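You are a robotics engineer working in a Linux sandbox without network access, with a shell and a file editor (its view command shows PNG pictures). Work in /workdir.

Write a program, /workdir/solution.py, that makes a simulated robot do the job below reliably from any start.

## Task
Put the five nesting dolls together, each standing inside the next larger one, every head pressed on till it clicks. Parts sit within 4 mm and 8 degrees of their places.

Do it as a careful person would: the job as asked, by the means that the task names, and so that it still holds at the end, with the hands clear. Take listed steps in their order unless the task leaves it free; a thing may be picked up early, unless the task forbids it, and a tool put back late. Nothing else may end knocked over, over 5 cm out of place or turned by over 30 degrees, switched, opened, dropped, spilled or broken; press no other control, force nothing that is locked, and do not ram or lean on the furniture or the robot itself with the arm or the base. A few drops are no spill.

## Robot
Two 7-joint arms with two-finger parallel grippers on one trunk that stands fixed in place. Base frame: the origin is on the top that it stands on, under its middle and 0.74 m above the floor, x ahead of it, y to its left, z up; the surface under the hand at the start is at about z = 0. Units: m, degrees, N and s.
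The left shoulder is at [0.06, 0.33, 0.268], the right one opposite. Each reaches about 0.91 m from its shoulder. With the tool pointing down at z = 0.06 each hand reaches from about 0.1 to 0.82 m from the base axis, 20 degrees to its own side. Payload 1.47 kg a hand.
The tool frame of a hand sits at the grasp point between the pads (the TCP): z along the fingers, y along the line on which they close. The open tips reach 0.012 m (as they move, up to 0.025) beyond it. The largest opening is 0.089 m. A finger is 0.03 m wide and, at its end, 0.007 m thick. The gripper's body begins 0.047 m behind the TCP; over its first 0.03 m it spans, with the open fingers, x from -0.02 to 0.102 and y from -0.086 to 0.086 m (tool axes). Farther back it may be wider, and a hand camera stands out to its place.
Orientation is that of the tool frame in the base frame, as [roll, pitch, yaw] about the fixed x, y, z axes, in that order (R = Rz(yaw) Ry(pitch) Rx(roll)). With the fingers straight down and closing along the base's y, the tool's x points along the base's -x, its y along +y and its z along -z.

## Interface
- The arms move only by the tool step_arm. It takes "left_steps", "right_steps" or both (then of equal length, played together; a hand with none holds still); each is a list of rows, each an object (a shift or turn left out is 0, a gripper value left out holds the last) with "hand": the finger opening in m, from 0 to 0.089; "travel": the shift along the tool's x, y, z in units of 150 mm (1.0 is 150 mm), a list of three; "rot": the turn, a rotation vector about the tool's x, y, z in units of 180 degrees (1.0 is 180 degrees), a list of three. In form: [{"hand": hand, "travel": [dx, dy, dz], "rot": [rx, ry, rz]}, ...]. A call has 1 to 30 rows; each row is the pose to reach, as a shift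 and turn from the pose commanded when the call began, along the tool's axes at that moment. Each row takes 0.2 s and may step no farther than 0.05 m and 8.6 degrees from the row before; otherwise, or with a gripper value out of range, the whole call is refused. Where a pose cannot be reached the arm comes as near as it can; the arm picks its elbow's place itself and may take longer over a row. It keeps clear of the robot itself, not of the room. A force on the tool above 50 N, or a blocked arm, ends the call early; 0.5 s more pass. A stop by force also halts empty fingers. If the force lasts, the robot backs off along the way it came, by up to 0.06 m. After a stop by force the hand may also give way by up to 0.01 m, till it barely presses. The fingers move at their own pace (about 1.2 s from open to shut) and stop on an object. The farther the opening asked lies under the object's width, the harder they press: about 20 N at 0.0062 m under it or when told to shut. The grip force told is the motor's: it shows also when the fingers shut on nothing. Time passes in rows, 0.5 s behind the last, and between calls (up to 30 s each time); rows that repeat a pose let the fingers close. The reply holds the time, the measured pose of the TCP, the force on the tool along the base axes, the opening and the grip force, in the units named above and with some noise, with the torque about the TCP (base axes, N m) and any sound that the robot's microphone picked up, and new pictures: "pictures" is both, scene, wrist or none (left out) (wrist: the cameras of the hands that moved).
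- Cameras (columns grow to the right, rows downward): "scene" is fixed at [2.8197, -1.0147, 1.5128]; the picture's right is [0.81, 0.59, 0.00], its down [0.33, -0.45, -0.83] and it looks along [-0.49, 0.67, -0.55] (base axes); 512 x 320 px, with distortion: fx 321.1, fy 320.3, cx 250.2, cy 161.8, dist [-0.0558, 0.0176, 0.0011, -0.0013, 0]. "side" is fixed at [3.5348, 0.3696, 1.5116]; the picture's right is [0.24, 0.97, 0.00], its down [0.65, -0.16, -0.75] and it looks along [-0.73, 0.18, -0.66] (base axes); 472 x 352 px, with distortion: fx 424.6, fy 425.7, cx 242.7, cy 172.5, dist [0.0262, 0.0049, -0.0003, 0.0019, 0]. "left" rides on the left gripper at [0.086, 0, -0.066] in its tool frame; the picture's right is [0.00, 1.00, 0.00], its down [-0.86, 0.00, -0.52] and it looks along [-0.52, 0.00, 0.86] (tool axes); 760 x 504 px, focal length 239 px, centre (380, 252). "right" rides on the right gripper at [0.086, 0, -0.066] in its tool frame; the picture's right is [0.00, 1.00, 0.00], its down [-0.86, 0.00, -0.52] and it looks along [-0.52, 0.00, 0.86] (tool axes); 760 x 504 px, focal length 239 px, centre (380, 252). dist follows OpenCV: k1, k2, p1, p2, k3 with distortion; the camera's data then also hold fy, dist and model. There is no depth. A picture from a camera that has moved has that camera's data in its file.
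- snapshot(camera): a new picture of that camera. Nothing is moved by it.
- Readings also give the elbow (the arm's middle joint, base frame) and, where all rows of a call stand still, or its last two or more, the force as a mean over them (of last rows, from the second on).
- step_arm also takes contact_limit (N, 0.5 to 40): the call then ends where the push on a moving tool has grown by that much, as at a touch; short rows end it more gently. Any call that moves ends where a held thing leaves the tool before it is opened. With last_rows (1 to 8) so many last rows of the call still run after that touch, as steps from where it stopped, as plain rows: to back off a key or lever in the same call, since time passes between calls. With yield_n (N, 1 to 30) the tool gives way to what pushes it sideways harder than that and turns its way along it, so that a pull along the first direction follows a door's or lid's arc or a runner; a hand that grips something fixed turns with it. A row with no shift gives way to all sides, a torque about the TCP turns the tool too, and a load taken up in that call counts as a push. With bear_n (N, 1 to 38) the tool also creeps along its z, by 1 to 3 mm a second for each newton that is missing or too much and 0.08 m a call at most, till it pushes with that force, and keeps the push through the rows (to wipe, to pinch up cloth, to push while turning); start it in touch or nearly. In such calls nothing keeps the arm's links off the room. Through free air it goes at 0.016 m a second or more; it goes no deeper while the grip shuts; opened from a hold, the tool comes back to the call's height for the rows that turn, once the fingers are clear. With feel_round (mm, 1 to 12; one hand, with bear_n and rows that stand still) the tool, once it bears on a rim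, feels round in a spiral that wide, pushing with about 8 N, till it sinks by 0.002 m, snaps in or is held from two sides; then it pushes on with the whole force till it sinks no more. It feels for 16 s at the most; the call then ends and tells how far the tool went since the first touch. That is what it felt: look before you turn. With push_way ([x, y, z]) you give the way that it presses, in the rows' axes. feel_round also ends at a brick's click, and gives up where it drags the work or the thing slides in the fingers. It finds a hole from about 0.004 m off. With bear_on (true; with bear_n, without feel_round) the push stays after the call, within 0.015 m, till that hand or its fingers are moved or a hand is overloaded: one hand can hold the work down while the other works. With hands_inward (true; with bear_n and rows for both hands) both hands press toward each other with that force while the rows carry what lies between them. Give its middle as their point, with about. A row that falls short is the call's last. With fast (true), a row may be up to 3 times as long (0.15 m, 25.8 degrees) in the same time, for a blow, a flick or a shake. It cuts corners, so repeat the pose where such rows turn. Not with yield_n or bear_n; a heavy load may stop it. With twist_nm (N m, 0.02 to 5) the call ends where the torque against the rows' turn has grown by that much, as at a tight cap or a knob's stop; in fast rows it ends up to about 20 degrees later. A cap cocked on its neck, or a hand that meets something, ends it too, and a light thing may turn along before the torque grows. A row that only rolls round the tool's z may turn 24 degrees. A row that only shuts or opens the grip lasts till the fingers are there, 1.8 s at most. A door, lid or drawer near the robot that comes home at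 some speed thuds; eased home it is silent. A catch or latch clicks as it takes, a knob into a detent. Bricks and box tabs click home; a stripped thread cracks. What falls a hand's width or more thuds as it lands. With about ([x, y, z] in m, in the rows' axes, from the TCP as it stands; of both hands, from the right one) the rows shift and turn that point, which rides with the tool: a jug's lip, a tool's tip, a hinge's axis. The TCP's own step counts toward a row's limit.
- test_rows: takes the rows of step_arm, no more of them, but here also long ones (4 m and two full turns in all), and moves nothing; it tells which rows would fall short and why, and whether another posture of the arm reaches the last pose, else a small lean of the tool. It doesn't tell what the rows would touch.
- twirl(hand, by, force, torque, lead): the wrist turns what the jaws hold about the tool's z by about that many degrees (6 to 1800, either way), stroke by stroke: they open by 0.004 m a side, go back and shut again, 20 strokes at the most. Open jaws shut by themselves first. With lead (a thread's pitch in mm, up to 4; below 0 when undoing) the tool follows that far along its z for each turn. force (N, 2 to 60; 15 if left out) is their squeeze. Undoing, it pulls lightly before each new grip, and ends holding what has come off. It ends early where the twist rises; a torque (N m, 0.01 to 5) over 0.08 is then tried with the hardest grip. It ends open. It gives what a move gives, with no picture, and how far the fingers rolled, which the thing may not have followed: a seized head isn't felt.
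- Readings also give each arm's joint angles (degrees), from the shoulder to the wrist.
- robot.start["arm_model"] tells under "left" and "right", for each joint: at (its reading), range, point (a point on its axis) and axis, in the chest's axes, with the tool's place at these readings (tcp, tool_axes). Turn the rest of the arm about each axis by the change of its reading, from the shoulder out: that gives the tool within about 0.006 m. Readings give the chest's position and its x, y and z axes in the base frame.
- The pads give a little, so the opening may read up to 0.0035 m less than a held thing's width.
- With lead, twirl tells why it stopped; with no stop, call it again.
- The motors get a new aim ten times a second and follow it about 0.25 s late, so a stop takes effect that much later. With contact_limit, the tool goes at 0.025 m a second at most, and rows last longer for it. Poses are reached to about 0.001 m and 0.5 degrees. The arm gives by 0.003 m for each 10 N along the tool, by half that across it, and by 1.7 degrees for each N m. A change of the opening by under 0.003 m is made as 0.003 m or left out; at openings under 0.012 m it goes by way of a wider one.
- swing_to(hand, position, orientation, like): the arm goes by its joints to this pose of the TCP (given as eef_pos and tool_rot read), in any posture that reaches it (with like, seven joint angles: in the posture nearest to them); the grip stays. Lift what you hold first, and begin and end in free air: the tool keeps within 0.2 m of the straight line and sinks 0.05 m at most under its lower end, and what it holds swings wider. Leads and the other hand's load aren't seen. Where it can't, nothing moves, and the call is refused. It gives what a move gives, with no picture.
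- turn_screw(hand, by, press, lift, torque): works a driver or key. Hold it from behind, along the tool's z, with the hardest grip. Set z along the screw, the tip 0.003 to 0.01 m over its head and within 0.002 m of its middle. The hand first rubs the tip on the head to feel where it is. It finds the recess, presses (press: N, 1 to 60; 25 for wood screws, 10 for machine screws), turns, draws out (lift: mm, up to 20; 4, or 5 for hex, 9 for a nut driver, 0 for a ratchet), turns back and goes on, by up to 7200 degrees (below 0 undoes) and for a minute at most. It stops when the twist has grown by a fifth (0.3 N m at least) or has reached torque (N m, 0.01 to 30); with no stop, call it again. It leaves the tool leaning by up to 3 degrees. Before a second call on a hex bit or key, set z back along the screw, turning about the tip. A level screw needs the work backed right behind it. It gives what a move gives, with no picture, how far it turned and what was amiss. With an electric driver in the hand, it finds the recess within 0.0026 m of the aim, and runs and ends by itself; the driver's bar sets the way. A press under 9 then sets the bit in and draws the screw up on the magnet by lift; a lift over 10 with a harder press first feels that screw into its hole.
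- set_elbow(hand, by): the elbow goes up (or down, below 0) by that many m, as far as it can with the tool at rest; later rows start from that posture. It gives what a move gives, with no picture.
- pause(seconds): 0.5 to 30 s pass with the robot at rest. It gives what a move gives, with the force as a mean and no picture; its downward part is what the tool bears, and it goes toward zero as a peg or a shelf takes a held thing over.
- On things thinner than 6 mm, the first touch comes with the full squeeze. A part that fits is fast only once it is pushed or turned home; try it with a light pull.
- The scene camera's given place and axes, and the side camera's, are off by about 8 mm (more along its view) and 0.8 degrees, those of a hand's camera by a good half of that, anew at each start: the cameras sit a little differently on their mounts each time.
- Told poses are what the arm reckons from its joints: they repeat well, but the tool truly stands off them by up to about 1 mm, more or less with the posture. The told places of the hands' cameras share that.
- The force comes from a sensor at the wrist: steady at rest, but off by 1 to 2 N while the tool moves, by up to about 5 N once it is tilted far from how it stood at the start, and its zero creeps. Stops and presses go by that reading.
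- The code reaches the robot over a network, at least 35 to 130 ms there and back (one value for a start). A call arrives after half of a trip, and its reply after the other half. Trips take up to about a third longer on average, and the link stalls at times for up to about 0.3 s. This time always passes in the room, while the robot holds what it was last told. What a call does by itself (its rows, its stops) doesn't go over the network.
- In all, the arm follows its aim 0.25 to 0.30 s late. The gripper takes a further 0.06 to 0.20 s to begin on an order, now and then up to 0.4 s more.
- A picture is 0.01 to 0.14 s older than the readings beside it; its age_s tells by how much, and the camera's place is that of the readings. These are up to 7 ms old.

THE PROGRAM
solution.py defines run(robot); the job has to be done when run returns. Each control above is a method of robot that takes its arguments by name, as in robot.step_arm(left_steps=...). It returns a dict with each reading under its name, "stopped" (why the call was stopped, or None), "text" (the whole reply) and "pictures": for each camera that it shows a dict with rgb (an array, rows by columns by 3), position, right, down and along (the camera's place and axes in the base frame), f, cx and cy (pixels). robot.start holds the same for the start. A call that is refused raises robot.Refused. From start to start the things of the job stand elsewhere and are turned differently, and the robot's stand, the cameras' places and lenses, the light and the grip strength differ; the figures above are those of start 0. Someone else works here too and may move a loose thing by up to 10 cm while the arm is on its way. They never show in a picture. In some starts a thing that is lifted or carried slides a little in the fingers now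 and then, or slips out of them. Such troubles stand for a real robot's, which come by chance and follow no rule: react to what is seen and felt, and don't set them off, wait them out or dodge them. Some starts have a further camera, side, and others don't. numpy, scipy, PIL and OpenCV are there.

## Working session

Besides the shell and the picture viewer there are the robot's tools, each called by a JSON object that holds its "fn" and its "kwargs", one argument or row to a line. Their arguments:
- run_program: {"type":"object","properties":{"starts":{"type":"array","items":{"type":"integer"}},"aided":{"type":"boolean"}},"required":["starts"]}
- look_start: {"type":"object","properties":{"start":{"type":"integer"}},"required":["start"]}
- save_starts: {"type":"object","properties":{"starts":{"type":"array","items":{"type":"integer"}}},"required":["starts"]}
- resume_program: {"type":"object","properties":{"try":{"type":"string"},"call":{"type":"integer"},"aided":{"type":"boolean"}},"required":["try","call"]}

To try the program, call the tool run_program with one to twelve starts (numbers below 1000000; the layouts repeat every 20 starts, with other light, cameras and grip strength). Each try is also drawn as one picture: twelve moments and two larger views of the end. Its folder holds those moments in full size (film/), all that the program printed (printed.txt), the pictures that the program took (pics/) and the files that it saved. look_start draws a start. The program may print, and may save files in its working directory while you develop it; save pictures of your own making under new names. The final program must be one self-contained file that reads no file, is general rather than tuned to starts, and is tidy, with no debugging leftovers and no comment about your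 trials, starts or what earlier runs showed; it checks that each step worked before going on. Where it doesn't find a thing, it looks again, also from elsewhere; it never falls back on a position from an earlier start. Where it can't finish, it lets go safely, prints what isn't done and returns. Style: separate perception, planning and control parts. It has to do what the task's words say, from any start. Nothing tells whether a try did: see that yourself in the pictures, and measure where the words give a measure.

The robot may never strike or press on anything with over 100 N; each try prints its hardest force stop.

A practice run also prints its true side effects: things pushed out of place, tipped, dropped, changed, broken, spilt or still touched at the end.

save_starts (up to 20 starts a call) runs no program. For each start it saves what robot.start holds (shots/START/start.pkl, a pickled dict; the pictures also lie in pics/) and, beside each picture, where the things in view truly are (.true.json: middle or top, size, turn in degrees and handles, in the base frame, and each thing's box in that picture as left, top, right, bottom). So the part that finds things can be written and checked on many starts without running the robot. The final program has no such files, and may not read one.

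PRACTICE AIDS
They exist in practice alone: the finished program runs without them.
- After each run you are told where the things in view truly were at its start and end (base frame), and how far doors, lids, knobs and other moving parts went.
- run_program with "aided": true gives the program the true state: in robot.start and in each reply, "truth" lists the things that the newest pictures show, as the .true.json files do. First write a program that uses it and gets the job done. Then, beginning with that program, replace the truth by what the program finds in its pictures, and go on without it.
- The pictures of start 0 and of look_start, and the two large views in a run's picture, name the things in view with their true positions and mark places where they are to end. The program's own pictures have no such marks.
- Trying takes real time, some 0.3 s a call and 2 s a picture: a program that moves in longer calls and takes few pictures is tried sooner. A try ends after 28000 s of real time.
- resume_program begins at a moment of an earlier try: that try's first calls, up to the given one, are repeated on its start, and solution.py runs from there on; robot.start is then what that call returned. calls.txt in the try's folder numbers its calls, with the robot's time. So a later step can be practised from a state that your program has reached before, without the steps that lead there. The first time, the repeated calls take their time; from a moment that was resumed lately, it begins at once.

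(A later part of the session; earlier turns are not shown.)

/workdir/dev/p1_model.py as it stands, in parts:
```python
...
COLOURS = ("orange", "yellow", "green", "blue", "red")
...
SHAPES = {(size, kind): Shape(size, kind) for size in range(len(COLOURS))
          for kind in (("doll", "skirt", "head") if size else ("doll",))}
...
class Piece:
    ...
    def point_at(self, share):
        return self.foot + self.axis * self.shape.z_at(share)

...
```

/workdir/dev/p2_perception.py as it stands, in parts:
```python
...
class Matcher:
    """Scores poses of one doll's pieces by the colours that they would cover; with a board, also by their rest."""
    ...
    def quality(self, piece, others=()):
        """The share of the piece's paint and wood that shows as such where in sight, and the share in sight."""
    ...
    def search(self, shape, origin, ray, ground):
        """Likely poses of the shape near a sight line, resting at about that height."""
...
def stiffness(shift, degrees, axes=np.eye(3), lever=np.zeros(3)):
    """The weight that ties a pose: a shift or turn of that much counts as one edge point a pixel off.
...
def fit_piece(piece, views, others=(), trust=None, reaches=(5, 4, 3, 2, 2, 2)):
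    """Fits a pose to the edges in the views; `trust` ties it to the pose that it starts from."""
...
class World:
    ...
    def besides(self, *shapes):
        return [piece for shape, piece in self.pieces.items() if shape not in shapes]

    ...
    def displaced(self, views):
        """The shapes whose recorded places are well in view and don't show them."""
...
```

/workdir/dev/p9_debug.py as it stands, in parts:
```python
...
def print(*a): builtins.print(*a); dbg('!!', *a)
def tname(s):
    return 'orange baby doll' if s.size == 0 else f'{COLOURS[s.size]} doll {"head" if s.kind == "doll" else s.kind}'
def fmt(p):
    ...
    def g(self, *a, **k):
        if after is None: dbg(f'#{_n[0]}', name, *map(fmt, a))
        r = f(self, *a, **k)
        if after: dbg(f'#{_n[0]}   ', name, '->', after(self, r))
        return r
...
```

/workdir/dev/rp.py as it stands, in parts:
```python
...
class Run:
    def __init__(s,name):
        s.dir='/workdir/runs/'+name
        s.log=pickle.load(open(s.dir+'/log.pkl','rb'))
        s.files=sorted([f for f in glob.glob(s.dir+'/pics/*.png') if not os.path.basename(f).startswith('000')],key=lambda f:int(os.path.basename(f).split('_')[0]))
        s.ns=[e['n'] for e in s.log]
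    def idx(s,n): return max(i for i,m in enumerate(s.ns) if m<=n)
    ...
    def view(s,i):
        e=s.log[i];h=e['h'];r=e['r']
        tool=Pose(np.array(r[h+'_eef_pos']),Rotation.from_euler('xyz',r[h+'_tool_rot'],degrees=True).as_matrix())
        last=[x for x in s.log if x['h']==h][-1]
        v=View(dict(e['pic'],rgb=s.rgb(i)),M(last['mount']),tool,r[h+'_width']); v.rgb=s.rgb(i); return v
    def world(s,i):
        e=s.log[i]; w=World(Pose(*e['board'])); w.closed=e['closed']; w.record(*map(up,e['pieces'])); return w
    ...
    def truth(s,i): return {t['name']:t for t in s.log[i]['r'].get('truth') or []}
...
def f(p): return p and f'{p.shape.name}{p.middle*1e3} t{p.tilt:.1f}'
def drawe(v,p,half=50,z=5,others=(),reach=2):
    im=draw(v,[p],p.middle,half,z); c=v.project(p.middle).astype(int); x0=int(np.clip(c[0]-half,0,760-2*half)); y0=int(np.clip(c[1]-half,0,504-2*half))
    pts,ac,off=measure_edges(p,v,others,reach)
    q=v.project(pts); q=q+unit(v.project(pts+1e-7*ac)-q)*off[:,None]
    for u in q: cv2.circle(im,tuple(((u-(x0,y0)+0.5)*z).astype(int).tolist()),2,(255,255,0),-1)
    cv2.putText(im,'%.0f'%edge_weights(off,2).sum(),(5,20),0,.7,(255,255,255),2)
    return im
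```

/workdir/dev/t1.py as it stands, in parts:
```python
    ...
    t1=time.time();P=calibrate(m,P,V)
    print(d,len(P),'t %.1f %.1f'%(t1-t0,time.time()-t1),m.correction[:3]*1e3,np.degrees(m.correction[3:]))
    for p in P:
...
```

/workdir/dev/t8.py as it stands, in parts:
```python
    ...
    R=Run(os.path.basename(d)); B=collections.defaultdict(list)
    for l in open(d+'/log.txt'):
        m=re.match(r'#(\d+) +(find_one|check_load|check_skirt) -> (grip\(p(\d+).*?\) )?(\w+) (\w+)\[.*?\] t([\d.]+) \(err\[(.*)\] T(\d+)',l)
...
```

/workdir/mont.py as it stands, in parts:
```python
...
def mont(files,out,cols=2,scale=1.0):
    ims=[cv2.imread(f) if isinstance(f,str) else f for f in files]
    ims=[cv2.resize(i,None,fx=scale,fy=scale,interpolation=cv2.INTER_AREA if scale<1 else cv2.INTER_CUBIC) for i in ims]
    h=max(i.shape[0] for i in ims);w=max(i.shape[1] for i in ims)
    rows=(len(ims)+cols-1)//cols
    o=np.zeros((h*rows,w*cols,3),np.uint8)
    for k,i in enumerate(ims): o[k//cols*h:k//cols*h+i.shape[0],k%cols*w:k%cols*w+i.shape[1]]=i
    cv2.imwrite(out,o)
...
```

{"fn": "run_program", "kwargs": {
  "starts": [41,42,44,45,46,48,50,51,52,54,55,56],
  "aided": true
}}

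```text
start 41: the program ran to its end; ended at 539 s after 370 calls; force stops 0; side effects: none; picture: runs/012_start41/film.png
truly, at the start (base frame, m): red doll skirt middle [0.478, -0.033, 0.034], turned -18.0 degrees; blue doll skirt middle [0.577, -0.263, 0.029], turned -99.0 degrees; green doll skirt middle [0.289, 0.123, 0.024], turned -47.0 degrees; yellow doll skirt middle [0.406, -0.156, 0.02], turned -158.0 degrees; orange baby doll middle [0.528, -0.103, 0.022], turned -112.0 degrees; yellow doll head middle [0.642, -0.195, 0.018], turned -135.0 degrees; green doll head middle [0.477, -0.202, 0.027], turned -155.0 degrees; blue doll head middle [0.293, -0.047, 0.034], turned -87.0 degrees; red doll head middle [0.133, 0.096, 0.036], turned 53.0 degrees; brown work board middle [0.392, -0.117, 0.004], turned 135.0 degrees
truly, at the end (base frame, m): red doll skirt middle [0.443, -0.065, 0.036], turned -14.0 degrees; blue doll skirt middle [0.443, -0.065, 0.033], turned -66.0 degrees; green doll skirt middle [0.443, -0.066, 0.032], turned -73.0 degrees; yellow doll skirt middle [0.443, -0.066, 0.032], turned -155.0 degrees; orange baby doll middle [0.443, -0.067, 0.038], turned -103.0 degrees; yellow doll head middle [0.443, -0.066, 0.053], turned -119.0 degrees; green doll head middle [0.443, -0.066, 0.064], turned -133.0 degrees; blue doll head middle [0.443, -0.065, 0.078], turned -102.0 degrees; red doll head middle [0.443, -0.065, 0.095], turned 12.0 degrees; brown work board middle [0.392, -0.117, 0.004], turned 135.0 degrees
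All five dolls are nested and every head has clicked on.

start 42: the program ran to its end; ended at 451 s after 331 calls; force stops 0; side effects: none; picture: runs/012_start42/film.png
truly, at the start (base frame, m): red doll skirt middle [0.365, -0.115, 0.036], turned 8.0 degrees; blue doll skirt middle [0.431, -0.228, 0.029], turned -135.0 degrees; yellow doll skirt middle [0.265, 0.003, 0.02], turned 35.0 degrees; orange baby doll middle [0.274, -0.085, 0.022], turned 129.0 degrees; yellow doll head middle [0.416, -0.063, 0.021], turned 64.0 degrees; green doll head middle [0.557, -0.219, 0.027], turned -147.0 degrees; blue doll head middle [0.228, -0.048, 0.034], turned 65.0 degrees; red doll head middle [0.277, 0.11, 0.04], turned 61.0 degrees; brown work board middle [0.322, -0.117, 0.004], turned 135.0 degrees
truly, at the end (base frame, m): red doll skirt middle [0.365, -0.114, 0.036], turned 8.0 degrees; blue doll skirt middle [0.364, -0.114, 0.033], turned -128.0 degrees; orange baby doll middle [0.364, -0.114, 0.038], turned 97.0 degrees; yellow doll head middle [0.363, -0.115, 0.053], turned 56.0 degrees; green doll head middle [0.365, -0.114, 0.064], turned -143.0 degrees; blue doll head middle [0.364, -0.114, 0.078], turned 27.0 degrees; red doll head middle [0.365, -0.114, 0.095], turned 30.0 degrees; brown work board middle [0.322, -0.117, 0.004], turned 135.0 degrees
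Looking again: the blue doll slipped out of the fingers.
All five dolls are nested and every head has clicked on.

start 44: the program ran to its end; ended at 441 s after 298 calls; force stops 0; side effects: none; picture: runs/012_start44/film.png
truly, at the start (base frame, m): red doll skirt middle [0.321, 0.013, 0.036], turned 79.0 degrees; blue doll skirt middle [0.491, -0.301, 0.029], turned 135.0 degrees; green doll skirt middle [0.348, 0.216, 0.017], turned 155.0 degrees; yellow doll skirt middle [0.467, -0.146, 0.02], turned -77.0 degrees; orange baby doll middle [0.383, -0.045, 0.022], turned 169.0 degrees; yellow doll head middle [0.594, -0.28, 0.019], turned 22.0 degrees; green doll head middle [0.592, -0.151, 0.026], turned 133.0 degrees; blue doll head middle [0.279, -0.074, 0.034], turned 145.0 degrees; red doll head middle [0.119, 0.006, 0.036], turned 145.0 degrees; brown work board middle [0.392, -0.117, 0.004], turned 135.0 degrees
truly, at the end (base frame, m): red doll skirt middle [0.321, 0.013, 0.036], turned 80.0 degrees; blue doll skirt middle [0.321, 0.014, 0.033], turned -163.0 degrees; green doll skirt middle [0.322, 0.014, 0.032], turned 157.0 degrees; yellow doll skirt middle [0.322, 0.012, 0.032], turned -45.0 degrees; orange baby doll middle [0.323, 0.013, 0.038], turned -171.0 degrees; yellow doll head middle [0.322, 0.012, 0.053], turned 78.0 degrees; green doll head middle [0.322, 0.014, 0.064], turned 166.0 degrees; blue doll head middle [0.321, 0.014, 0.078], turned 162.0 degrees; red doll head middle [0.321, 0.013, 0.095], turned 174.0 degrees; brown work board middle [0.392, -0.117, 0.004], turned 135.0 degrees
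All five dolls are nested and every head has clicked on.

start 45: the program ran to its end; ended at 486 s after 334 calls; force stops 0; side effects: none; picture: runs/012_start45/film.png
truly, at the start (base frame, m): red doll skirt middle [0.349, -0.006, 0.036], turned -115.0 degrees; blue doll skirt middle [0.194, -0.067, 0.029], turned 45.0 degrees; green doll skirt middle [0.657, 0.176, 0.017], turned -10.0 degrees; yellow doll skirt middle [0.292, -0.052, 0.02], turned -179.0 degrees; orange baby doll middle [0.425, -0.034, 0.022], turned 126.0 degrees; yellow doll head middle [0.41, 0.101, 0.021], turned 180.0 degrees; green doll head middle [0.275, -0.232, 0.023], turned 20.0 degrees; blue doll head middle [0.468, 0.067, 0.034], turned -152.0 degrees; red doll head middle [0.525, 0.14, 0.043], turned 4.0 degrees; brown work board middle [0.378, 0.032, 0.004], turned 45.0 degrees
truly, at the end (base frame, m): red doll skirt middle [0.348, -0.007, 0.036], turned -116.0 degrees; blue doll skirt middle [0.348, -0.007, 0.033], turned 74.0 degrees; green doll head middle [0.349, -0.007, 0.064], turned 42.0 degrees; blue doll head middle [0.348, -0.007, 0.078], turned -172.0 degrees; red doll head middle [0.348, -0.007, 0.095], turned -27.0 degrees; brown work board middle [0.378, 0.032, 0.004], turned 45.0 degrees
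Looking again: the yellow head slipped out of the fingers.
All five dolls are nested and every head has clicked on.

start 46: the program ran to its end; ended at 450 s after 322 calls; force stops 0; side effects: none; picture: runs/012_start46/film.png
truly, at the start (base frame, m): red doll skirt middle [0.412, -0.1, 0.036], turned 7.0 degrees; blue doll skirt middle [0.456, -0.336, 0.029], turned 135.0 degrees; green doll skirt middle [0.259, 0.071, 0.024], turned 171.0 degrees; yellow doll skirt middle [0.601, -0.204, 0.014], turned -40.0 degrees; orange baby doll middle [0.286, -0.016, 0.022], turned -39.0 degrees; yellow doll head middle [0.551, -0.287, 0.021], turned 119.0 degrees; green doll head middle [0.329, 0.02, 0.027], turned 121.0 degrees; blue doll head middle [0.244, -0.11, 0.034], turned 145.0 degrees; red doll head middle [0.13, 0.011, 0.039], turned -127.0 degrees; brown work board middle [0.357, -0.152, 0.004], turned 135.0 degrees
truly, at the end (base frame, m): red doll skirt middle [0.413, -0.1, 0.036], turned 7.0 degrees; blue doll skirt middle [0.414, -0.099, 0.033], turned 166.0 degrees; green doll skirt middle [0.414, -0.099, 0.032], turned 142.0 degrees; yellow doll skirt middle [0.413, -0.099, 0.032], turned -44.0 degrees; orange baby doll middle [0.412, -0.099, 0.038], turned -72.0 degrees; yellow doll head middle [0.413, -0.099, 0.053], turned 151.0 degrees; green doll head middle [0.414, -0.099, 0.064], turned 92.0 degrees; blue doll head middle [0.414, -0.099, 0.078], turned 134.0 degrees; red doll head middle [0.413, -0.1, 0.095], turned -114.0 degrees; brown work board middle [0.357, -0.152, 0.004], turned 135.0 degrees
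All five dolls are nested and every head has clicked on.

start 48: the program ran to its end; ended at 504 s after 339 calls; force stops 0; side effects: none; picture: runs/012_start48/film.png
truly, at the start (base frame, m): red doll skirt middle [0.43, -0.113, 0.036], turned 50.0 degrees; blue doll skirt middle [0.58, -0.193, 0.029], turned -81.0 degrees; green doll skirt middle [0.186, 0.111, 0.017], turned 107.0 degrees; yellow doll skirt middle [0.491, -0.198, 0.02], turned 112.0 degrees; orange baby doll middle [0.314, -0.003, 0.022], turned -89.0 degrees; yellow doll head middle [0.573, -0.301, 0.019], turned 6.0 degrees; green doll head middle [0.534, -0.244, 0.027], turned -133.0 degrees; blue doll head middle [0.386, 0.059, 0.033], turned -47.0 degrees; red doll head middle [0.329, 0.118, 0.041], turned 48.0 degrees; brown work board middle [0.392, -0.117, 0.004], turned 135.0 degrees
truly, at the end (base frame, m): red doll skirt middle [0.431, -0.114, 0.036], turned 51.0 degrees; blue doll skirt middle [0.43, -0.115, 0.033], turned -65.0 degrees; green doll skirt middle [0.432, -0.114, 0.032], turned 63.0 degrees; yellow doll skirt middle [0.432, -0.114, 0.032], turned 128.0 degrees; orange baby doll middle [0.432, -0.116, 0.038], turned -144.0 degrees; yellow doll head middle [0.432, -0.114, 0.053], turned 46.0 degrees; green doll head middle [0.432, -0.114, 0.064], turned -118.0 degrees; blue doll head middle [0.43, -0.115, 0.078], turned -59.0 degrees; red doll head middle [0.431, -0.114, 0.095], turned 23.0 degrees; brown work board middle [0.392, -0.117, 0.004], turned 135.0 degrees
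All five dolls are nested and every head has clicked on.

start 50: the program ran to its end; ended at 725 s after 484 calls; force stops 0; side effects: none; picture: runs/012_start50/film.png
truly, at the start (base frame, m): red doll skirt middle [0.352, 0.004, 0.036], turned 27.0 degrees; blue doll skirt middle [0.226, -0.088, 0.029], turned 106.0 degrees; green doll skirt middle [0.575, 0.245, 0.017], turned 168.0 degrees; yellow doll skirt middle [0.339, -0.136, 0.02], turned 107.0 degrees; orange baby doll middle [0.37, -0.098, 0.022], turned -63.0 degrees; yellow doll head middle [0.485, -0.028, 0.019], turned -127.0 degrees; green doll head middle [0.294, -0.056, 0.027], turned 134.0 degrees; blue doll head middle [0.429, 0.115, 0.034], turned 65.0 degrees; red doll head middle [0.667, 0.085, 0.036], turned -153.0 degrees; brown work board middle [0.378, 0.032, 0.004], turned 45.0 degrees
truly, at the end (base frame, m): red doll skirt middle [0.364, 0.104, 0.036], turned 26.0 degrees; blue doll skirt middle [0.362, 0.103, 0.033], turned 149.0 degrees; green doll skirt middle [0.363, 0.103, 0.032], turned 154.0 degrees; yellow doll skirt middle [0.365, 0.103, 0.032], turned 134.0 degrees; orange baby doll middle [0.363, 0.103, 0.038], turned -48.0 degrees; yellow doll head middle [0.365, 0.103, 0.053], turned -120.0 degrees; green doll head middle [0.364, 0.103, 0.064], turned 164.0 degrees; blue doll head middle [0.362, 0.103, 0.078], turned 44.0 degrees; red doll head middle [0.364, 0.104, 0.095], turned 128.0 degrees; brown work board middle [0.378, 0.032, 0.004], turned 45.0 degrees
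Looking again: things have moved round the yellow head.
Looking again: things have moved round the yellow head.
Looking again: things have moved round the yellow head.
Looking again: the red head slipped out of the fingers.
All five dolls are nested and every head has clicked on.

start 51: the program ran to its end; ended at 469 s after 343 calls; force stops 0; side effects: none; picture: runs/012_start51/film.png
truly, at the start (base frame, m): red doll skirt middle [0.499, -0.024, 0.033], turned 65.0 degrees; blue doll skirt middle [0.301, -0.018, 0.029], turned -130.0 degrees; green doll skirt middle [0.577, 0.181, 0.024], turned -150.0 degrees; yellow doll skirt middle [0.386, -0.102, 0.02], turned 120.0 degrees; orange baby doll middle [0.443, 0.029, 0.022], turned -173.0 degrees; yellow doll head middle [0.395, -0.033, 0.021], turned -142.0 degrees; green doll head middle [0.288, -0.19, 0.027], turned 165.0 degrees; blue doll head middle [0.421, 0.145, 0.034], turned 55.0 degrees; red doll head middle [0.616, 0.066, 0.039], turned -101.0 degrees; brown work board middle [0.378, 0.032, 0.004], turned 45.0 degrees
truly, at the end (base frame, m): red doll skirt middle [0.46, 0.01, 0.036], turned 67.0 degrees; blue doll skirt middle [0.46, 0.008, 0.033], turned -115.0 degrees; green doll skirt middle [0.46, 0.009, 0.032], turned 180.0 degrees; yellow doll skirt middle [0.46, 0.009, 0.032], turned 134.0 degrees; orange baby doll middle [0.46, 0.008, 0.038], turned 178.0 degrees; yellow doll head middle [0.46, 0.009, 0.053], turned -143.0 degrees; green doll head middle [0.46, 0.009, 0.064], turned -180.0 degrees; blue doll head middle [0.46, 0.008, 0.078], turned 40.0 degrees; red doll head middle [0.46, 0.01, 0.095], turned -122.0 degrees; brown work board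 middle [0.378, 0.032, 0.004], turned 45.0 degrees
All five dolls are nested and every head has clicked on.

start 52: the program ran to its end; ended at 464 s after 328 calls; force stops 0; side effects: none; picture: runs/012_start52/film.png
truly, at the start (base frame, m): red doll skirt middle [0.263, 0.006, 0.036], turned -20.0 degrees; blue doll skirt middle [0.354, -0.074, 0.029], turned -23.0 degrees; green doll skirt middle [0.136, 0.207, 0.021], turned 111.0 degrees; yellow doll skirt middle [0.206, 0.109, 0.02], turned 128.0 degrees; orange baby doll middle [0.269, 0.146, 0.022], turned -113.0 degrees; yellow doll head middle [0.47, -0.041, 0.021], turned -32.0 degrees; green doll head middle [0.551, -0.114, 0.023], turned -85.0 degrees; blue doll head middle [0.328, 0.078, 0.034], turned -129.0 degrees; red doll head middle [0.209, 0.25, 0.039], turned -138.0 degrees; brown work board middle [0.286, -0.011, 0.004], turned 135.0 degrees
truly, at the end (base frame, m): red doll skirt middle [0.262, 0.005, 0.036], turned -20.0 degrees; blue doll skirt middle [0.263, 0.005, 0.033], turned -13.0 degrees; green doll skirt middle [0.263, 0.006, 0.032], turned -147.0 degrees; yellow doll skirt middle [0.263, 0.005, 0.032], turned 95.0 degrees; orange baby doll middle [0.262, 0.004, 0.038], turned -128.0 degrees; yellow doll head middle [0.263, 0.005, 0.053], turned -20.0 degrees; green doll head middle [0.263, 0.006, 0.064], turned -50.0 degrees; blue doll head middle [0.263, 0.005, 0.078], turned -134.0 degrees; red doll head middle [0.262, 0.005, 0.095], turned -120.0 degrees; brown work board middle [0.286, -0.011, 0.004], turned 135.0 degrees
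All five dolls are nested and every head has clicked on.

start 54: the program ran to its end; ended at 476 s after 345 calls; force stops 0; side effects: none; picture: runs/012_start54/film.png
truly, at the start (base frame, m): red doll skirt middle [0.323, -0.056, 0.036], turned -142.0 degrees; blue doll skirt middle [0.458, -0.012, 0.027], turned 160.0 degrees; green doll skirt middle [0.283, 0.159, 0.022], turned 146.0 degrees; yellow doll skirt middle [0.487, -0.079, 0.02], turned 171.0 degrees; orange baby doll middle [0.258, -0.005, 0.022], turned 54.0 degrees; yellow doll head middle [0.596, -0.212, 0.018], turned 129.0 degrees; green doll head middle [0.534, -0.187, 0.027], turned 160.0 degrees; blue doll head middle [0.469, -0.153, 0.034], turned 38.0 degrees; red doll head middle [0.247, 0.069, 0.043], turned -33.0 degrees; brown work board middle [0.357, -0.081, 0.004], turned 135.0 degrees
truly, at the end (base frame, m): red doll skirt middle [0.324, -0.056, 0.036], turned -142.0 degrees; blue doll skirt middle [0.324, -0.056, 0.033], turned 162.0 degrees; green doll skirt middle [0.323, -0.056, 0.032], turned 134.0 degrees; yellow doll skirt middle [0.322, -0.056, 0.032], turned -172.0 degrees; orange baby doll middle [0.322, -0.056, 0.038], turned 36.0 degrees; yellow doll head middle [0.322, -0.056, 0.053], turned 177.0 degrees; green doll head middle [0.323, -0.056, 0.064], turned -171.0 degrees; blue doll head middle [0.324, -0.056, 0.078], turned 54.0 degrees; red doll head middle [0.324, -0.056, 0.095], turned -48.0 degrees; brown work board middle [0.357, -0.081, 0.004], turned 135.0 degrees
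All five dolls are nested and every head has clicked on.

start 55: the program ran to its end; ended at 484 s after 352 calls; force stops 0; side effects: none; picture: runs/012_start55/film.png
truly, at the start (base frame, m): red doll skirt middle [0.4, -0.091, 0.036], turned 42.0 degrees; blue doll skirt middle [0.308, -0.069, 0.029], turned 171.0 degrees; green doll skirt middle [0.484, 0.246, 0.024], turned 161.0 degrees; yellow doll skirt middle [0.17, -0.129, 0.016], turned 36.0 degrees; orange baby doll middle [0.415, 0.012, 0.022], turned -88.0 degrees; yellow doll head middle [0.417, 0.092, 0.021], turned 11.0 degrees; green doll head middle [0.318, -0.194, 0.026], turned 64.0 degrees; blue doll head middle [0.465, 0.149, 0.034], turned -92.0 degrees; red doll head middle [0.657, 0.168, 0.036], turned -104.0 degrees; brown work board middle [0.378, 0.032, 0.004], turned 45.0 degrees
truly, at the end (base frame, m): red doll skirt middle [0.394, -0.058, 0.036], turned 41.0 degrees; blue doll skirt middle [0.395, -0.059, 0.033], turned -174.0 degrees; green doll skirt middle [0.395, -0.059, 0.032], turned 132.0 degrees; yellow doll skirt middle [0.394, -0.058, 0.032], turned 119.0 degrees; orange baby doll middle [0.394, -0.058, 0.038], turned -90.0 degrees; yellow doll head middle [0.394, -0.058, 0.053], turned 1.0 degrees; green doll head middle [0.395, -0.059, 0.064], turned 84.0 degrees; blue doll head middle [0.395, -0.059, 0.078], turned -107.0 degrees; red doll head middle [0.394, -0.058, 0.095], turned -134.0 degrees; brown work board middle [0.378, 0.032, 0.004], turned 45.0 degrees
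All five dolls are nested and every head has clicked on.

start 56: the program ran to its end; ended at 463 s after 323 calls; force stops 0; side effects: none; picture: runs/012_start56/film.png
truly, at the start (base frame, m): red doll skirt middle [0.206, -0.083, 0.036], turned 141.0 degrees; blue doll skirt middle [0.453, -0.357, 0.027], turned 27.0 degrees; green doll skirt middle [0.175, 0.051, 0.024], turned 155.0 degrees; yellow doll skirt middle [0.327, -0.209, 0.02], turned 142.0 degrees; orange baby doll middle [0.371, -0.12, 0.022], turned -5.0 degrees; yellow doll head middle [0.39, -0.238, 0.021], turned 41.0 degrees; green doll head middle [0.47, -0.243, 0.027], turned -27.0 degrees; blue doll head middle [0.274, 0.006, 0.034], turned 28.0 degrees; red doll head middle [0.11, -0.011, 0.043], turned -119.0 degrees; brown work board middle [0.286, -0.152, 0.004], turned 135.0 degrees
truly, at the end (base frame, m): red doll skirt middle [0.205, -0.083, 0.036], turned 141.0 degrees; blue doll skirt middle [0.206, -0.083, 0.033], turned 104.0 degrees; green doll skirt middle [0.206, -0.083, 0.032], turned 140.0 degrees; yellow doll skirt middle [0.205, -0.083, 0.032], turned 171.0 degrees; orange baby doll middle [0.206, -0.083, 0.038], turned 21.0 degrees; yellow doll head middle [0.205, -0.083, 0.053], turned 86.0 degrees; green doll head middle [0.206, -0.083, 0.064], turned 17.0 degrees; blue doll head middle [0.206, -0.083, 0.078], turned 29.0 degrees; red doll head middle [0.205, -0.083, 0.095], turned -59.0 degrees; brown work board middle [0.286, -0.152, 0.004], turned 135.0 degrees
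All five dolls are nested and every head has clicked on.
```

```bash
cd /workdir; ./lg 012_start50 60 200; ./lg 012_start55 270 | head -30
```

```text
#63 stand_in yellow skirt
#67 check_load -> grip(p0 foot[-0.3 -0. 44.7]) orange doll[338.1 -136.3 58.4] t0.1 (err[0.1 -0.3 0.4] T0)
#67 check_skirt -> yellow skirt[338.6 -136.4 19.5] t0.0 (err[-0.4 -0.4 -0.5] T0)
#69 check_load -> grip(p0 foot[-0.2 -0. 44.8]) orange doll[339. -137.1 51.6] t0.1 (err[0. -0.1 0.6] T0)
#69 check_skirt -> yellow skirt[338.5 -136.4 19.5] t0.0 (err[-0.5 -0.4 -0.5] T0)
#72 release
#74 use left
#74 inspect yellow skirt
#80 find_one -> yellow skirt[338.4 -136.7 19.6] t0.0 (err[-0.6 -0.7 -0.4] T0)
#80 find_one -> orange doll[338.5 -136.1 26.7] t5.3 (err[0.5 -0.1 0.7] T0)
#82 inspect yellow head
#88 find_one -> yellow head[483.9 -29. 21.1] t23.2 (err[-1.1 -1. 2.1] T26)
#89 pick yellow head[483.9 -29. 21.1] t23.2 (err[-1.1 -1. 2.1] T26) grip(p0 foot[0. 0. 37.7]) <[489.3 -36.6 43. ] h-40 l23>
!! Looking again: things have moved round the yellow head.
#94 recover
#95 survey
#104 find_all -> missing []#0 board <[378.7 29.8 7. ] h45 l0>
 orange doll[337.7 -136.3 25.2] t13.2 (err[-0.3 -0.3 -0.8] T0)
#104 use left
#104 inspect yellow skirt
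#110 find_one -> yellow skirt[338.4 -136.7 19.4] t0.0 (err[-0.6 -0.7 -0.6] T0)
#110 find_one -> orange doll[339.3 -135.9 26.2] t7.6 (err[1.3 0.1 0.2] T0)
#112 inspect yellow head
#118 find_one -> yellow head[483.9 -29.2 21.2] t23.6 (err[-1.1 -1.2 2.2] T26)
#119 pick yellow head[483.9 -29.2 21.2] t23.6 (err[-1.1 -1.2 2.2] T26) grip(p0 foot[0. 0. 37.7]) <[489.4 -36.9 43. ] h-39 l24>
!! Looking again: things have moved round the yellow head.
#123 recover
#124 survey
#133 find_all -> missing []#0 board <[378.8 29.7 7. ] h45 l0>
 orange doll[338.4 -136.4 25.8] t14.0 (err[0.4 -0.4 -0.2] T0)
#133 use left
#133 inspect yellow skirt
#139 find_one -> yellow skirt[338.4 -136.6 19.4] t0.0 (err[-0.6 -0.6 -0.6] T0)
#139 find_one -> orange doll[338.8 -136. 26.1] t4.3 (err[0.8 0. 0.1] T0)
#141 inspect yellow head
#147 find_one -> yellow head[483.8 -29. 20.8] t23.1 (err[-1.2 -1. 1.8] T26)
#148 pick yellow head[483.8 -29. 20.8] t23.1 (err[-1.2 -1. 1.8] T26) grip(p0 foot[0. 0. 37.7]) <[489.1 -36.7 42.7] h-41 l23>
!! Looking again: things have moved round the yellow head.
#152 recover
#153 survey
#162 find_all -> missing []#0 board <[378.4 29.5 7. ] h45 l0>
 orange doll[338.7 -136.8 27.1] t8.9 (err[0.7 -0.8 1.1] T0)
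#162 use left
#162 inspect yellow skirt
#168 find_one -> yellow skirt[338.5 -136.7 19.2] t0.0 (err[-0.5 -0.7 -0.8] T0)
#168 find_one -> orange doll[338.5 -136.1 26.5] t6.5 (err[0.5 -0.1 0.5] T0)
#170 inspect yellow head
#176 find_one -> yellow head[484.4 -29. 21.2] t23.9 (err[-0.6 -1. 2.2] T26)
#177 pick yellow head[484.4 -29. 21.2] t23.9 (err[-0.6 -1. 2.2] T26) grip(p0 foot[0. 0. 37.7]) <[490.2 -36.7 42.9] h-38 l24>
#183 press_on yellow skirt
#187 check_load -> grip(p0 foot[-0. -0. 39.6]) yellow head[338.7 -135.9 64.3] t0.2 (err[0.7 -0.9 1.3] T5)
#187 check_skirt -> yellow skirt[338.5 -136.5 19.2] t0.0 (err[-0.5 -0.5 -0.8] T0)
#189 check_load -> grip(p0 foot[-0. -0. 39.6]) yellow head[338.5 -136.4 50.3] t0.3 (err[0.5 -1.4 1.3] T4)
#189 check_skirt -> yellow skirt[338.5 -136.5 19.2] t0.0 (err[-0.5 -0.5 -0.8] T0)
#191 t302.0 [0.3393, -0.1378, 0.0678] F [0.4, 0.3, 1.7] w 0.0197 28.2 stopped in row 18 (left hand): the force on the tool changed by as much as was asked; the ['heard: snap'] [35, 28, 26, 109, -17, 45, 10]
#191 release
#193 use left
#193 inspect green skirt
#199 find_one -> green skirt[575.1 245.2 16.6] t0.0 (err[0.1 0.2 -0.4] T0)
#270 put_down []#20
#274 check_load -> grip(p1 foot[1. -0.1 58.4]) red skirt[394.2 -58.5 47. ] t0.6 (err[0.2 -0.5 0. ] T0)
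#276 t384.5 [0.3933, -0.0583, 0.0661] F [0.1, 0.0, -0.4] w 0.0601 20.3 stopped in row 6 (left hand): the force on the tool changed by as much as was asked; the c [] [29, 22, 20, 118, -11, 41, 12]
#276 release
#278 use left
#278 inspect red skirt
#284 find_one -> red skirt[393.5 -58.3 36. ] t0.0 (err[-0.5 -0.3 -0. ] T0)
#286 inspect blue doll
#292 find_one -> blue doll[307.7 -70.4 54.8] t0.0 (err[-0.3 -0.4 0.5] T0)
#293 pick blue doll[307.7 -70.4 54.8] t0.0 (err[-0.3 -0.4 0.5] T0) grip(p0 foot[0. 0. 88.4]) <[307.7 -70.4 96.5] h-60 l0>
#300 stand_in red skirt
#304 check_load -> grip(p0 foot[-0.7 -0.1 89.2]) blue doll[393.8 -58.5 121.7] t0.1 (err[-1.2 0.6 0.4] T0)
#304 check_skirt -> red skirt[393.3 -58. 36. ] t0.0 (err[-0.7 -0. -0. ] T0)
#306 check_load -> grip(p0 foot[-0.7 -0.1 89.5]) blue doll[393.1 -57.8 115.2] t0.5 (err[-0.8 0.1 -0.2] T1)
#306 check_skirt -> red skirt[393.4 -58.1 36. ] t0.0 (err[-0.6 -0.1 -0. ] T0)
#309 release
#311 use left
#311 inspect red skirt
#317 find_one -> red skirt[393.4 -58.2 36. ] t0.0 (err[-0.6 -0.2 -0. ] T0)
#317 find_one -> blue doll[394.9 -58.7 58.9] t1.6 (err[0.5 -0.3 0.5] T0)
#319 inspect red head
#325 find_one -> red head[657.3 167.9 36.2] t0.0 (err[0.3 -0.1 0.2] T0)
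#326 pick red head[657.3 167.9 36.2] t0.0 (err[0.3 -0.1 0.2] T0) grip(p0 foot[0. 0. 56.3]) <[657.3 167.9 56.9] h-15 l0>
#333 press_on red skirt
#338 check_load -> grip(p0 foot[0. -0.1 56.1]) red head[393.5 -58.5 152.8] t0.3 (err[-0.5 -0.5 -0.2] T1)
#338 check_skirt -> red skirt[393.2 -58. 36. ] t0.0 (err[-0.8 -0. -0. ] T0)
#340 check_load -> grip(p0 foot[0.1 -0.2 56.2]) red head[394. -58.2 104. ] t0.4 (err[0. -0.2 0. ] T1)
#340 check_skirt -> red skirt[393.8 -58.5 36. ] t0.0 (err[-0.2 -0.5 -0. ] T0)
#342 t471.5 [0.3945, -0.0592, 0.1161] F [0.2, 0.3, 0.0] w 0.0429 21.0 stopped in row 19 (left hand): the force on the tool changed by as much as was asked; the ['heard: snap'] [29, 16, 20, 116, -7, 47, 9]
#342 release
```

```bash
cd /workdir && cat dev/mont.py 2>/dev/null || cat mont.py; cat > /tmp/a.py <<'EOF'
from rp import *
R=Run('012_start50'); i=R.idx(88); vs=[R.view(i-1),R.view(i)]; v3=R.view(i+1); w=R.world(i+1); p=w.pieces[SHAPES[1,'head']]; o=w.besides(p.shape)
again=fit_piece(p,[v3],o,stiffness((0.002,0.002,0.00005),0.2))
print(f(p),f(again),Matcher(1,[v3]).quality(again,o),w.displaced([v3]),R.truth(i)['yellow doll head'])
q=fit_piece(p,vs+[v3],o); print(f(q))
mont([drawe(v,p,40,6) for v in vs+[v3]]+[drawe(v,q,40,6) for v in vs+[v3]],3,'v/a.png')
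EOF
./py /tmp/a.py
```

```text
import sys,cv2,numpy as np
def mont(files,out,cols=2,scale=1.0):
    ims=[cv2.imread(f) if isinstance(f,str) else f for f in files]
    ims=[cv2.resize(i,None,fx=scale,fy=scale,interpolation=cv2.INTER_AREA if scale<1 else cv2.INTER_CUBIC) for i in ims]
    h=max(i.shape[0] for i in ims);w=max(i.shape[1] for i in ims)
    rows=(len(ims)+cols-1)//cols
    o=np.zeros((h*rows,w*cols,3),np.uint8)
    for k,i in enumerate(ims): o[k//cols*h:k//cols*h+i.shape[0],k%cols*w:k%cols*w+i.shape[1]]=i
    cv2.imwrite(out,o)
if __name__=='__main__': mont(sys.argv[4:],sys.argv[1],int(sys.argv[2]),float(sys.argv[3]))
yellow head[483.9 -29.   21.1] t23.2 yellow head[486.2 -30.3  21.1] t23.2 (np.float64(0.8982476705299394), np.float64(1.0)) [] {'name': 'yellow doll head', 'centre': [0.485, -0.028, 0.019], 'size': [0.029, 0.029, 0.028], 'yaw': -127.0, 'tilt': 26, 'foot_top_z': [-0.001, 0.038]}
yellow head[484.  -28.9  20.9] t23.5Traceback (most recent call last):
  File "/tmp/a.py", line 6, in <module>
    mont([drawe(v,p,40,6) for v in vs+[v3]]+[drawe(v,q,40,6) for v in vs+[v3]],3,'v/a.png')
    ~~~~^^^^^^^^^^^^^^^^^^^^^^^^^^^^^^^^^^^^^^^^^^^^^^^^^^^^^^^^^^^^^^^^^^^^^^^^^^^^^^^^^^^
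  File "/workdir/mont.py", line 6, in mont
    rows=(len(ims)+cols-1)//cols
          ~~~~~~~~^~~~~
TypeError: unsupported operand type(s) for +: 'int' and 'str'
```

```bash
cd /workdir && sed -i "s/,3,'v\/a.png')/,'v\/a.png',3)/" /tmp/a.py && ./py /tmp/a.py >/dev/null
```

```text
(no output)
```

View /workdir/v/a.png

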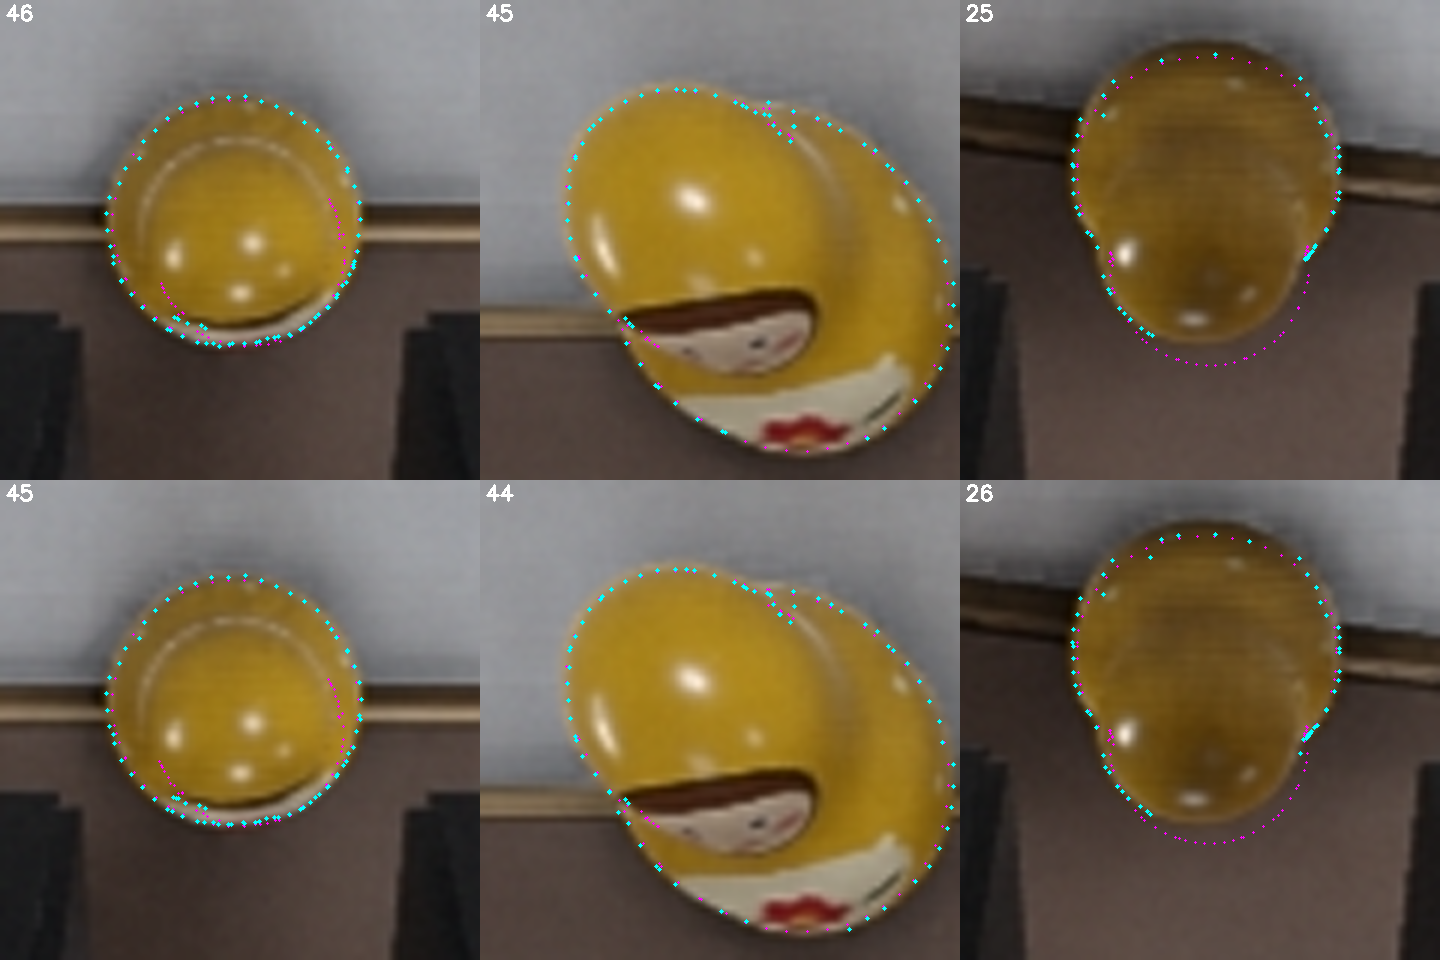

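```bash
cd /workdir && cat > dev/t10.py <<'EOF'
from rp import *
import re
def tname(s): return 'orange baby doll' if s.size == 0 else f'{COLOURS[s.size]} doll {"head" if s.kind == "doll" else s.kind}'
E=[]
for d in sorted(glob.glob('/workdir/runs/'+sys.argv[1]+'*')):
    R=Run(os.path.basename(d))
    for l in open(d+'/log.txt'):
        m=re.match(r'#(\d+) pick (\w+) (\w+)',l)
        if not m: continue
        i=R.idx(int(m[1])); sh=SHAPES[COLOURS.index(m[2]),m[3]]
        w=R.world(i+1); p=w.pieces[sh]; o=w.besides(sh); t=R.truth(i+1).get(tname(sh))
        if not t or (p.tilt<1 and len(sys.argv)<3): continue
        vs=[R.view(i-1),R.view(i)]; v3=R.view(i+1)
        err=lambda p:((p.point_at(0.71) if p.shape.kind == 'doll' and p.shape.size else p.middle)-t['centre'])*1e3
        a=fit_piece(p,[v3],o,stiffness((0.002,0.002,0.00005),0.2))
        j=fit_piece(p,vs+[v3],o,stiffness(0.002,5 if p.tilt>1 else 0.02),(12,12,10,8))
        b=fit_piece(j,[v3],o,stiffness((0.002,0.002,0.00005),0.2))
        print(os.path.basename(d),sh.name,'T',t['tilt'],'%.0f %.0f'%(p.tilt,j.tilt),err(p),err(a),err(j),err(b),'%.1f %.1f'%(np.linalg.norm(a.middle-p.middle)*1e3,np.linalg.norm(b.middle-j.middle)*1e3))
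        E.append([np.linalg.norm(err(x)) for x in (p,a,j,b)])
np.set_printoptions(precision=2); print(np.mean(E,0),np.max(E,0))
EOF
time ./py dev/t10.py 012
```

```text
012_start41 yellow head T 19 19 20 [ 0.1 -0.4  1. ] [0.9 0.2 1. ] [ 0.  -0.3  0.7] [ 0.5 -0.1  0.7] 1.1 0.5
012_start41 red skirt T 15 16 16 [0.2 0.1 0.8] [0.8 0.7 0.8] [0.  0.4 0.4] [0.3 0.6 0.4] 0.8 0.3
012_start42 red head T 9 9 9 [ 0.3  0.9 -0.1] [ 0.7  1.3 -0.1] [-0.2  1.  -0.9] [ 0.3  0.9 -0.9] 0.5 0.4
012_start44 yellow head T 26 27 28 [ 0.2 -0.2  1.3] [ 2.  -0.5  1.3] [-0.   0.2  0.5] [ 0.7 -0.   0.5] 1.8 0.8
012_start44 green head T 21 22 22 [ 0.5 -0.6 -0.2] [ 0.6 -0.3 -0.2] [ 0.5 -0.6 -0.3] [ 0.4 -0.4 -0.3] 0.2 0.2
012_start45 green head T 11 12 15 [-0.9 -0.1  0.8] [-1.2  0.5  0.8] [-0.9  0.2  1.1] [-0.9 -0.1  1.1] 0.6 0.3
012_start46 yellow skirt T 81 81 81 [-0.5  0.3 -0.7] [-1.  -0.4 -0.7] [-0.3  0.3 -0.3] [-0.1  0.4 -0.3] 0.8 0.2
012_start46 red head T 8 8 8 [-1.4  0.4 -0.1] [-1.4 -0.2 -0.1] [-1.1  0.2  0.5] [-1.1 -0.   0.5] 0.6 0.2
012_start48 orange doll T 90 87 96 [ 0.9 -0.8  0.1] [ 0.3 -2.1  0.1] [ 0.3 -1.4 -0.2] [ 0.4 -2.1 -0.2] 1.4 0.6
012_start48 yellow head T 25 26 28 [ 0.4 -1.6  1.1] [ 2.5 -1.6  1.1] [ 0.7 -1.2  0.2] [ 1.3 -1.3  0.2] 2.1 0.6
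012_start48 blue head T 15 16 15 [ 0.9 -1.5 -0.1] [ 1.1 -1.2 -0.1] [ 0.8 -1.5 -0.2] [ 1.  -1.3 -0.2] 0.4 0.2
012_start48 red head T 11 11 11 [ 0.8 -1.8 -1.4] [ 0.1 -2.3 -1.4] [ 0.6 -1.4 -0.7] [ 0.6 -1.6 -0.7] 0.9 0.2
012_start50 yellow head T 26 23 25 [-1.1 -1.   2.1] [ 1.2 -2.3  2.1] [-0.7 -0.8  0.6] [ 0.3 -0.9  0.6] 2.6 1.0
012_start50 yellow head T 26 24 25 [-1.1 -1.2  2.2] [ 1.5 -2.6  2.2] [-0.9 -1.2  1. ] [ 0.8 -1.7  1. ] 3.0 1.8
012_start50 yellow head T 26 23 24 [-1.2 -1.   1.8] [ 1.1 -2.1  1.8] [-1.  -0.7  0.9] [ 0.4 -1.1  0.9] 2.6 1.4
012_start50 yellow head T 26 24 26 [-0.6 -1.   2.2] [ 1.5 -2.1  2.2] [-0.5 -1.2  1.1] [ 0.5 -1.3  1.1] 2.4 1.0
012_start50 red head T 102 101 101 [0.  0.8 0.7] [0.3 2.7 0.7] [0.4 0.8 0.1] [0.5 1.6 0.1] 1.9 0.8
012_start51 green skirt T 0 1 1 [ 0.5  0.3 -0.8] [ 0.6  0.3 -0.8] [ 0.5  0.1 -0.7] [ 0.6  0.3 -0.7] 0.1 0.2
012_start51 red skirt T 12 13 13 [ 0.8  0.  -0.6] [ 0.8 -0.2 -0.6] [ 0.7 -0.  -0.5] [ 0.7 -0.1 -0.5] 0.3 0.1
012_start51 red head T 7 8 7 [ 1.1  0.7 -0.3] [ 1.4  0.3 -0.3] [ 1.1  0.7 -0.3] [ 1.3  0.4 -0.3] 0.5 0.4
012_start52 green skirt T 20 20 20 [ 0.4  0.1 -0.1] [ 0.5 -0.  -0.1] [ 0.5 -0.1 -0. ] [ 0.5 -0.1 -0.1] 0.2 0.1
012_start52 green head T 11 12 12 [ 0.  -0.1  0.4] [ 0.5 -0.4  0.3] [-0.  -0.2 -0.1] [ 0.1 -0.5 -0.1] 0.5 0.3
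012_start52 red head T 8 8 8 [-0.1 -0.5  0.4] [-0.2 -0.4  0.4] [-0.3 -1.2 -0.2] [-0.5 -0.8 -0.2] 0.1 0.5
012_start54 yellow head T 19 19 19 [0.2 0.5 1. ] [0.9 0.3 1. ] [0.4 0.4 1.1] [1.  0.3 1.1] 0.7 0.6
012_start54 green skirt T 27 27 27 [-0.  -0.1  0.8] [0.3 0.8 0.8] [-0.2 -0.1  0.4] [-0.2  0.2  0.4] 1.0 0.2
012_start54 blue skirt T 16 17 17 [0.6 0.4 0.8] [0.7 0.9 0.8] [0.3 0.4 0.6] [0.3 0.5 0.6] 0.5 0.1
012_start55 yellow skirt T 22 22 23 [-0.4 -0.4  0.2] [-0.6 -0.4  0.2] [-0.5 -0.1  0.1] [-0.6 -0.1  0.1] 0.2 0.0
012_start55 green head T 21 21 22 [-0.4 -0.4  0.8] [ 0.9 -1.8  0.8] [-0.2 -0.2 -0.2] [ 0.3 -0.7 -0.2] 1.9 0.7
012_start56 blue skirt T 15 17 16 [-0.4  0.4  0.1] [-0.6  0.5  0. ] [-0.5  0.2 -0.1] [-0.6  0.3 -0.1] 0.3 0.2
[1.28 1.73 1.02 1.15] [2.73 3.71 1.86 2.11]
real	0m8.463s
user	0m8.335s
sys	0m0.260s
```

```bash
cd /workdir && sed -i 's/5 if p.tilt>1 else 0.02/0.2/; s/(p.tilt<1 and len(sys.argv)<3)/((p.tilt<1)==(len(sys.argv)<3))/' dev/t10.py && ./py dev/t10.py 012 | tail -1;  ./py dev/t10.py 011 | tail -1; ./py dev/t10.py 012 up | tail -1
```

```text
[1.28 1.73 1.04 1.2 ] [2.73 3.71 1.94 2.26]
[1.   1.06 0.88 0.92] [1.37 1.43 1.33 1.31]
[1.04 1.09 1.25 1.27] [4.01 3.34 7.97 7.81]
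```

```bash
cd /workdir && ./py dev/t10.py 012 up | python3 -c "
import sys,re
for l in sys.stdin:
    v=[float(x) for g in re.findall(r'\[(.*?)\]',l) for x in g.split()]
    if max(map(abs,v))>1.9: print(l,end='')"
```

```text
012_start42 green doll T 0 0 0 [-1.6  0.2 -2.1] [-1.3  0.2 -2.1] [-5.1 -0.7 -6.1] [-4.9 -0.7 -6.1] 0.3 0.3
012_start46 blue doll T 0 0 0 [-3.3  1.2 -2. ] [-2.5  0.9 -2. ] [-2.   1.1 -1.2] [-1.8  0.9 -1.2] 0.8 0.3
012_start48 blue doll T 0 0 1 [ 0.5 -1.8 -0.6] [ 1.  -1.7 -0.6] [ 0.6 -2.1  0.3] [ 0.9 -2.2  0.3] 0.5 0.4
[1.04 1.09 1.25 1.27] [4.01 3.34 7.97 7.81]
```

```bash
cd /workdir && grep -n "pick green doll" runs/012_start42/log.txt | cut -c1-60; grep -n "pick blue doll" runs/012_start46/log.txt | cut -c1-60; cat > /tmp/a.py <<'EOF'
from rp import *
import re
ims=[]
for run,name in (('012_start42','green doll'),('012_start46','blue doll')):
    R=Run(run); n=int(re.search(r'#(\d+) pick '+name,open(R.dir+'/log.txt').read())[1])
    i=R.idx(n); vs=[R.view(i-1),R.view(i),R.view(i+1)]; w=R.world(i+1); p=w.pieces[SHAPES[COLOURS.index(name.split()[0]),'doll']]
    ims+=[drawe(v,p,80,3) for v in vs]; print(n,f(p),p.foot*1e3,R.truth(i)[name+' skirt'])
mont(ims,'v/a.png',3)
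EOF
./py /tmp/a.py; ./lg 012_start46 262 290
```

```text
80:#174 pick green doll[132.4 -13.8  39.4] t0.0 (err[-1.6  0
117:#264 pick blue doll[ 452.7 -334.8   52.4] t0.0 (err[-3.3
174 green doll[132.4 -13.8  39.4] t0.0 [132.4 -13.8   4.9] {'name': 'green doll skirt', 'centre': [0.134, -0.014, 0.024], 'size': [0.039, 0.039, 0.034], 'yaw': 111.0, 'tilt': 0, 'foot_top_z': [0.007, 0.041]}
264 blue doll[ 452.7 -334.8   52.4] t0.0 [ 452.7 -334.8    5.6] {'name': 'blue doll skirt', 'centre': [0.456, -0.336, 0.029], 'size': [0.05, 0.05, 0.044], 'yaw': 136.0, 'tilt': 0, 'foot_top_z': [0.007, 0.052]}
#263 find_one -> blue doll[452.7 -334.8 52.4] t0.0 (err[-3.3 1.2 -2. ] T0)
#264 pick blue doll[452.7 -334.8 52.4] t0.0 (err[-3.3 1.2 -2. ] T0) grip(p0 foot[0. 0. 88.4]) <[452.7 -334.8 94.1] h0 l0>
#270 stand_in red skirt
#274 check_load -> grip(p0 foot[0.4 0. 87.6]) blue doll[412.3 -99.2 122.9] t0.2 (err[-1.7 -0.2 -1.4] T0)
#274 check_skirt -> red skirt[411.5 -99.5 35.7] t0.0 (err[-0.5 0.5 -0.3] T0)
#276 check_load -> grip(p0 foot[0.4 0.1 87.5]) blue doll[411.2 -99.7 114.9] t0.4 (err[-1.7 -0.6 -0.5] T0)
#276 check_skirt -> red skirt[411.5 -99.7 35.7] t0.0 (err[-0.5 0.3 -0.3] T0)
#279 release
#281 use right
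#281 inspect red skirt
#287 find_one -> red skirt[412.1 -99.5 35.7] t0.0 (err[-0.9 0.5 -0.3] T0)
#287 find_one -> blue doll[410.1 -100.8 57.6] t6.5 (err[-2.7 0. -0.9] T0)
#289 inspect red head
```

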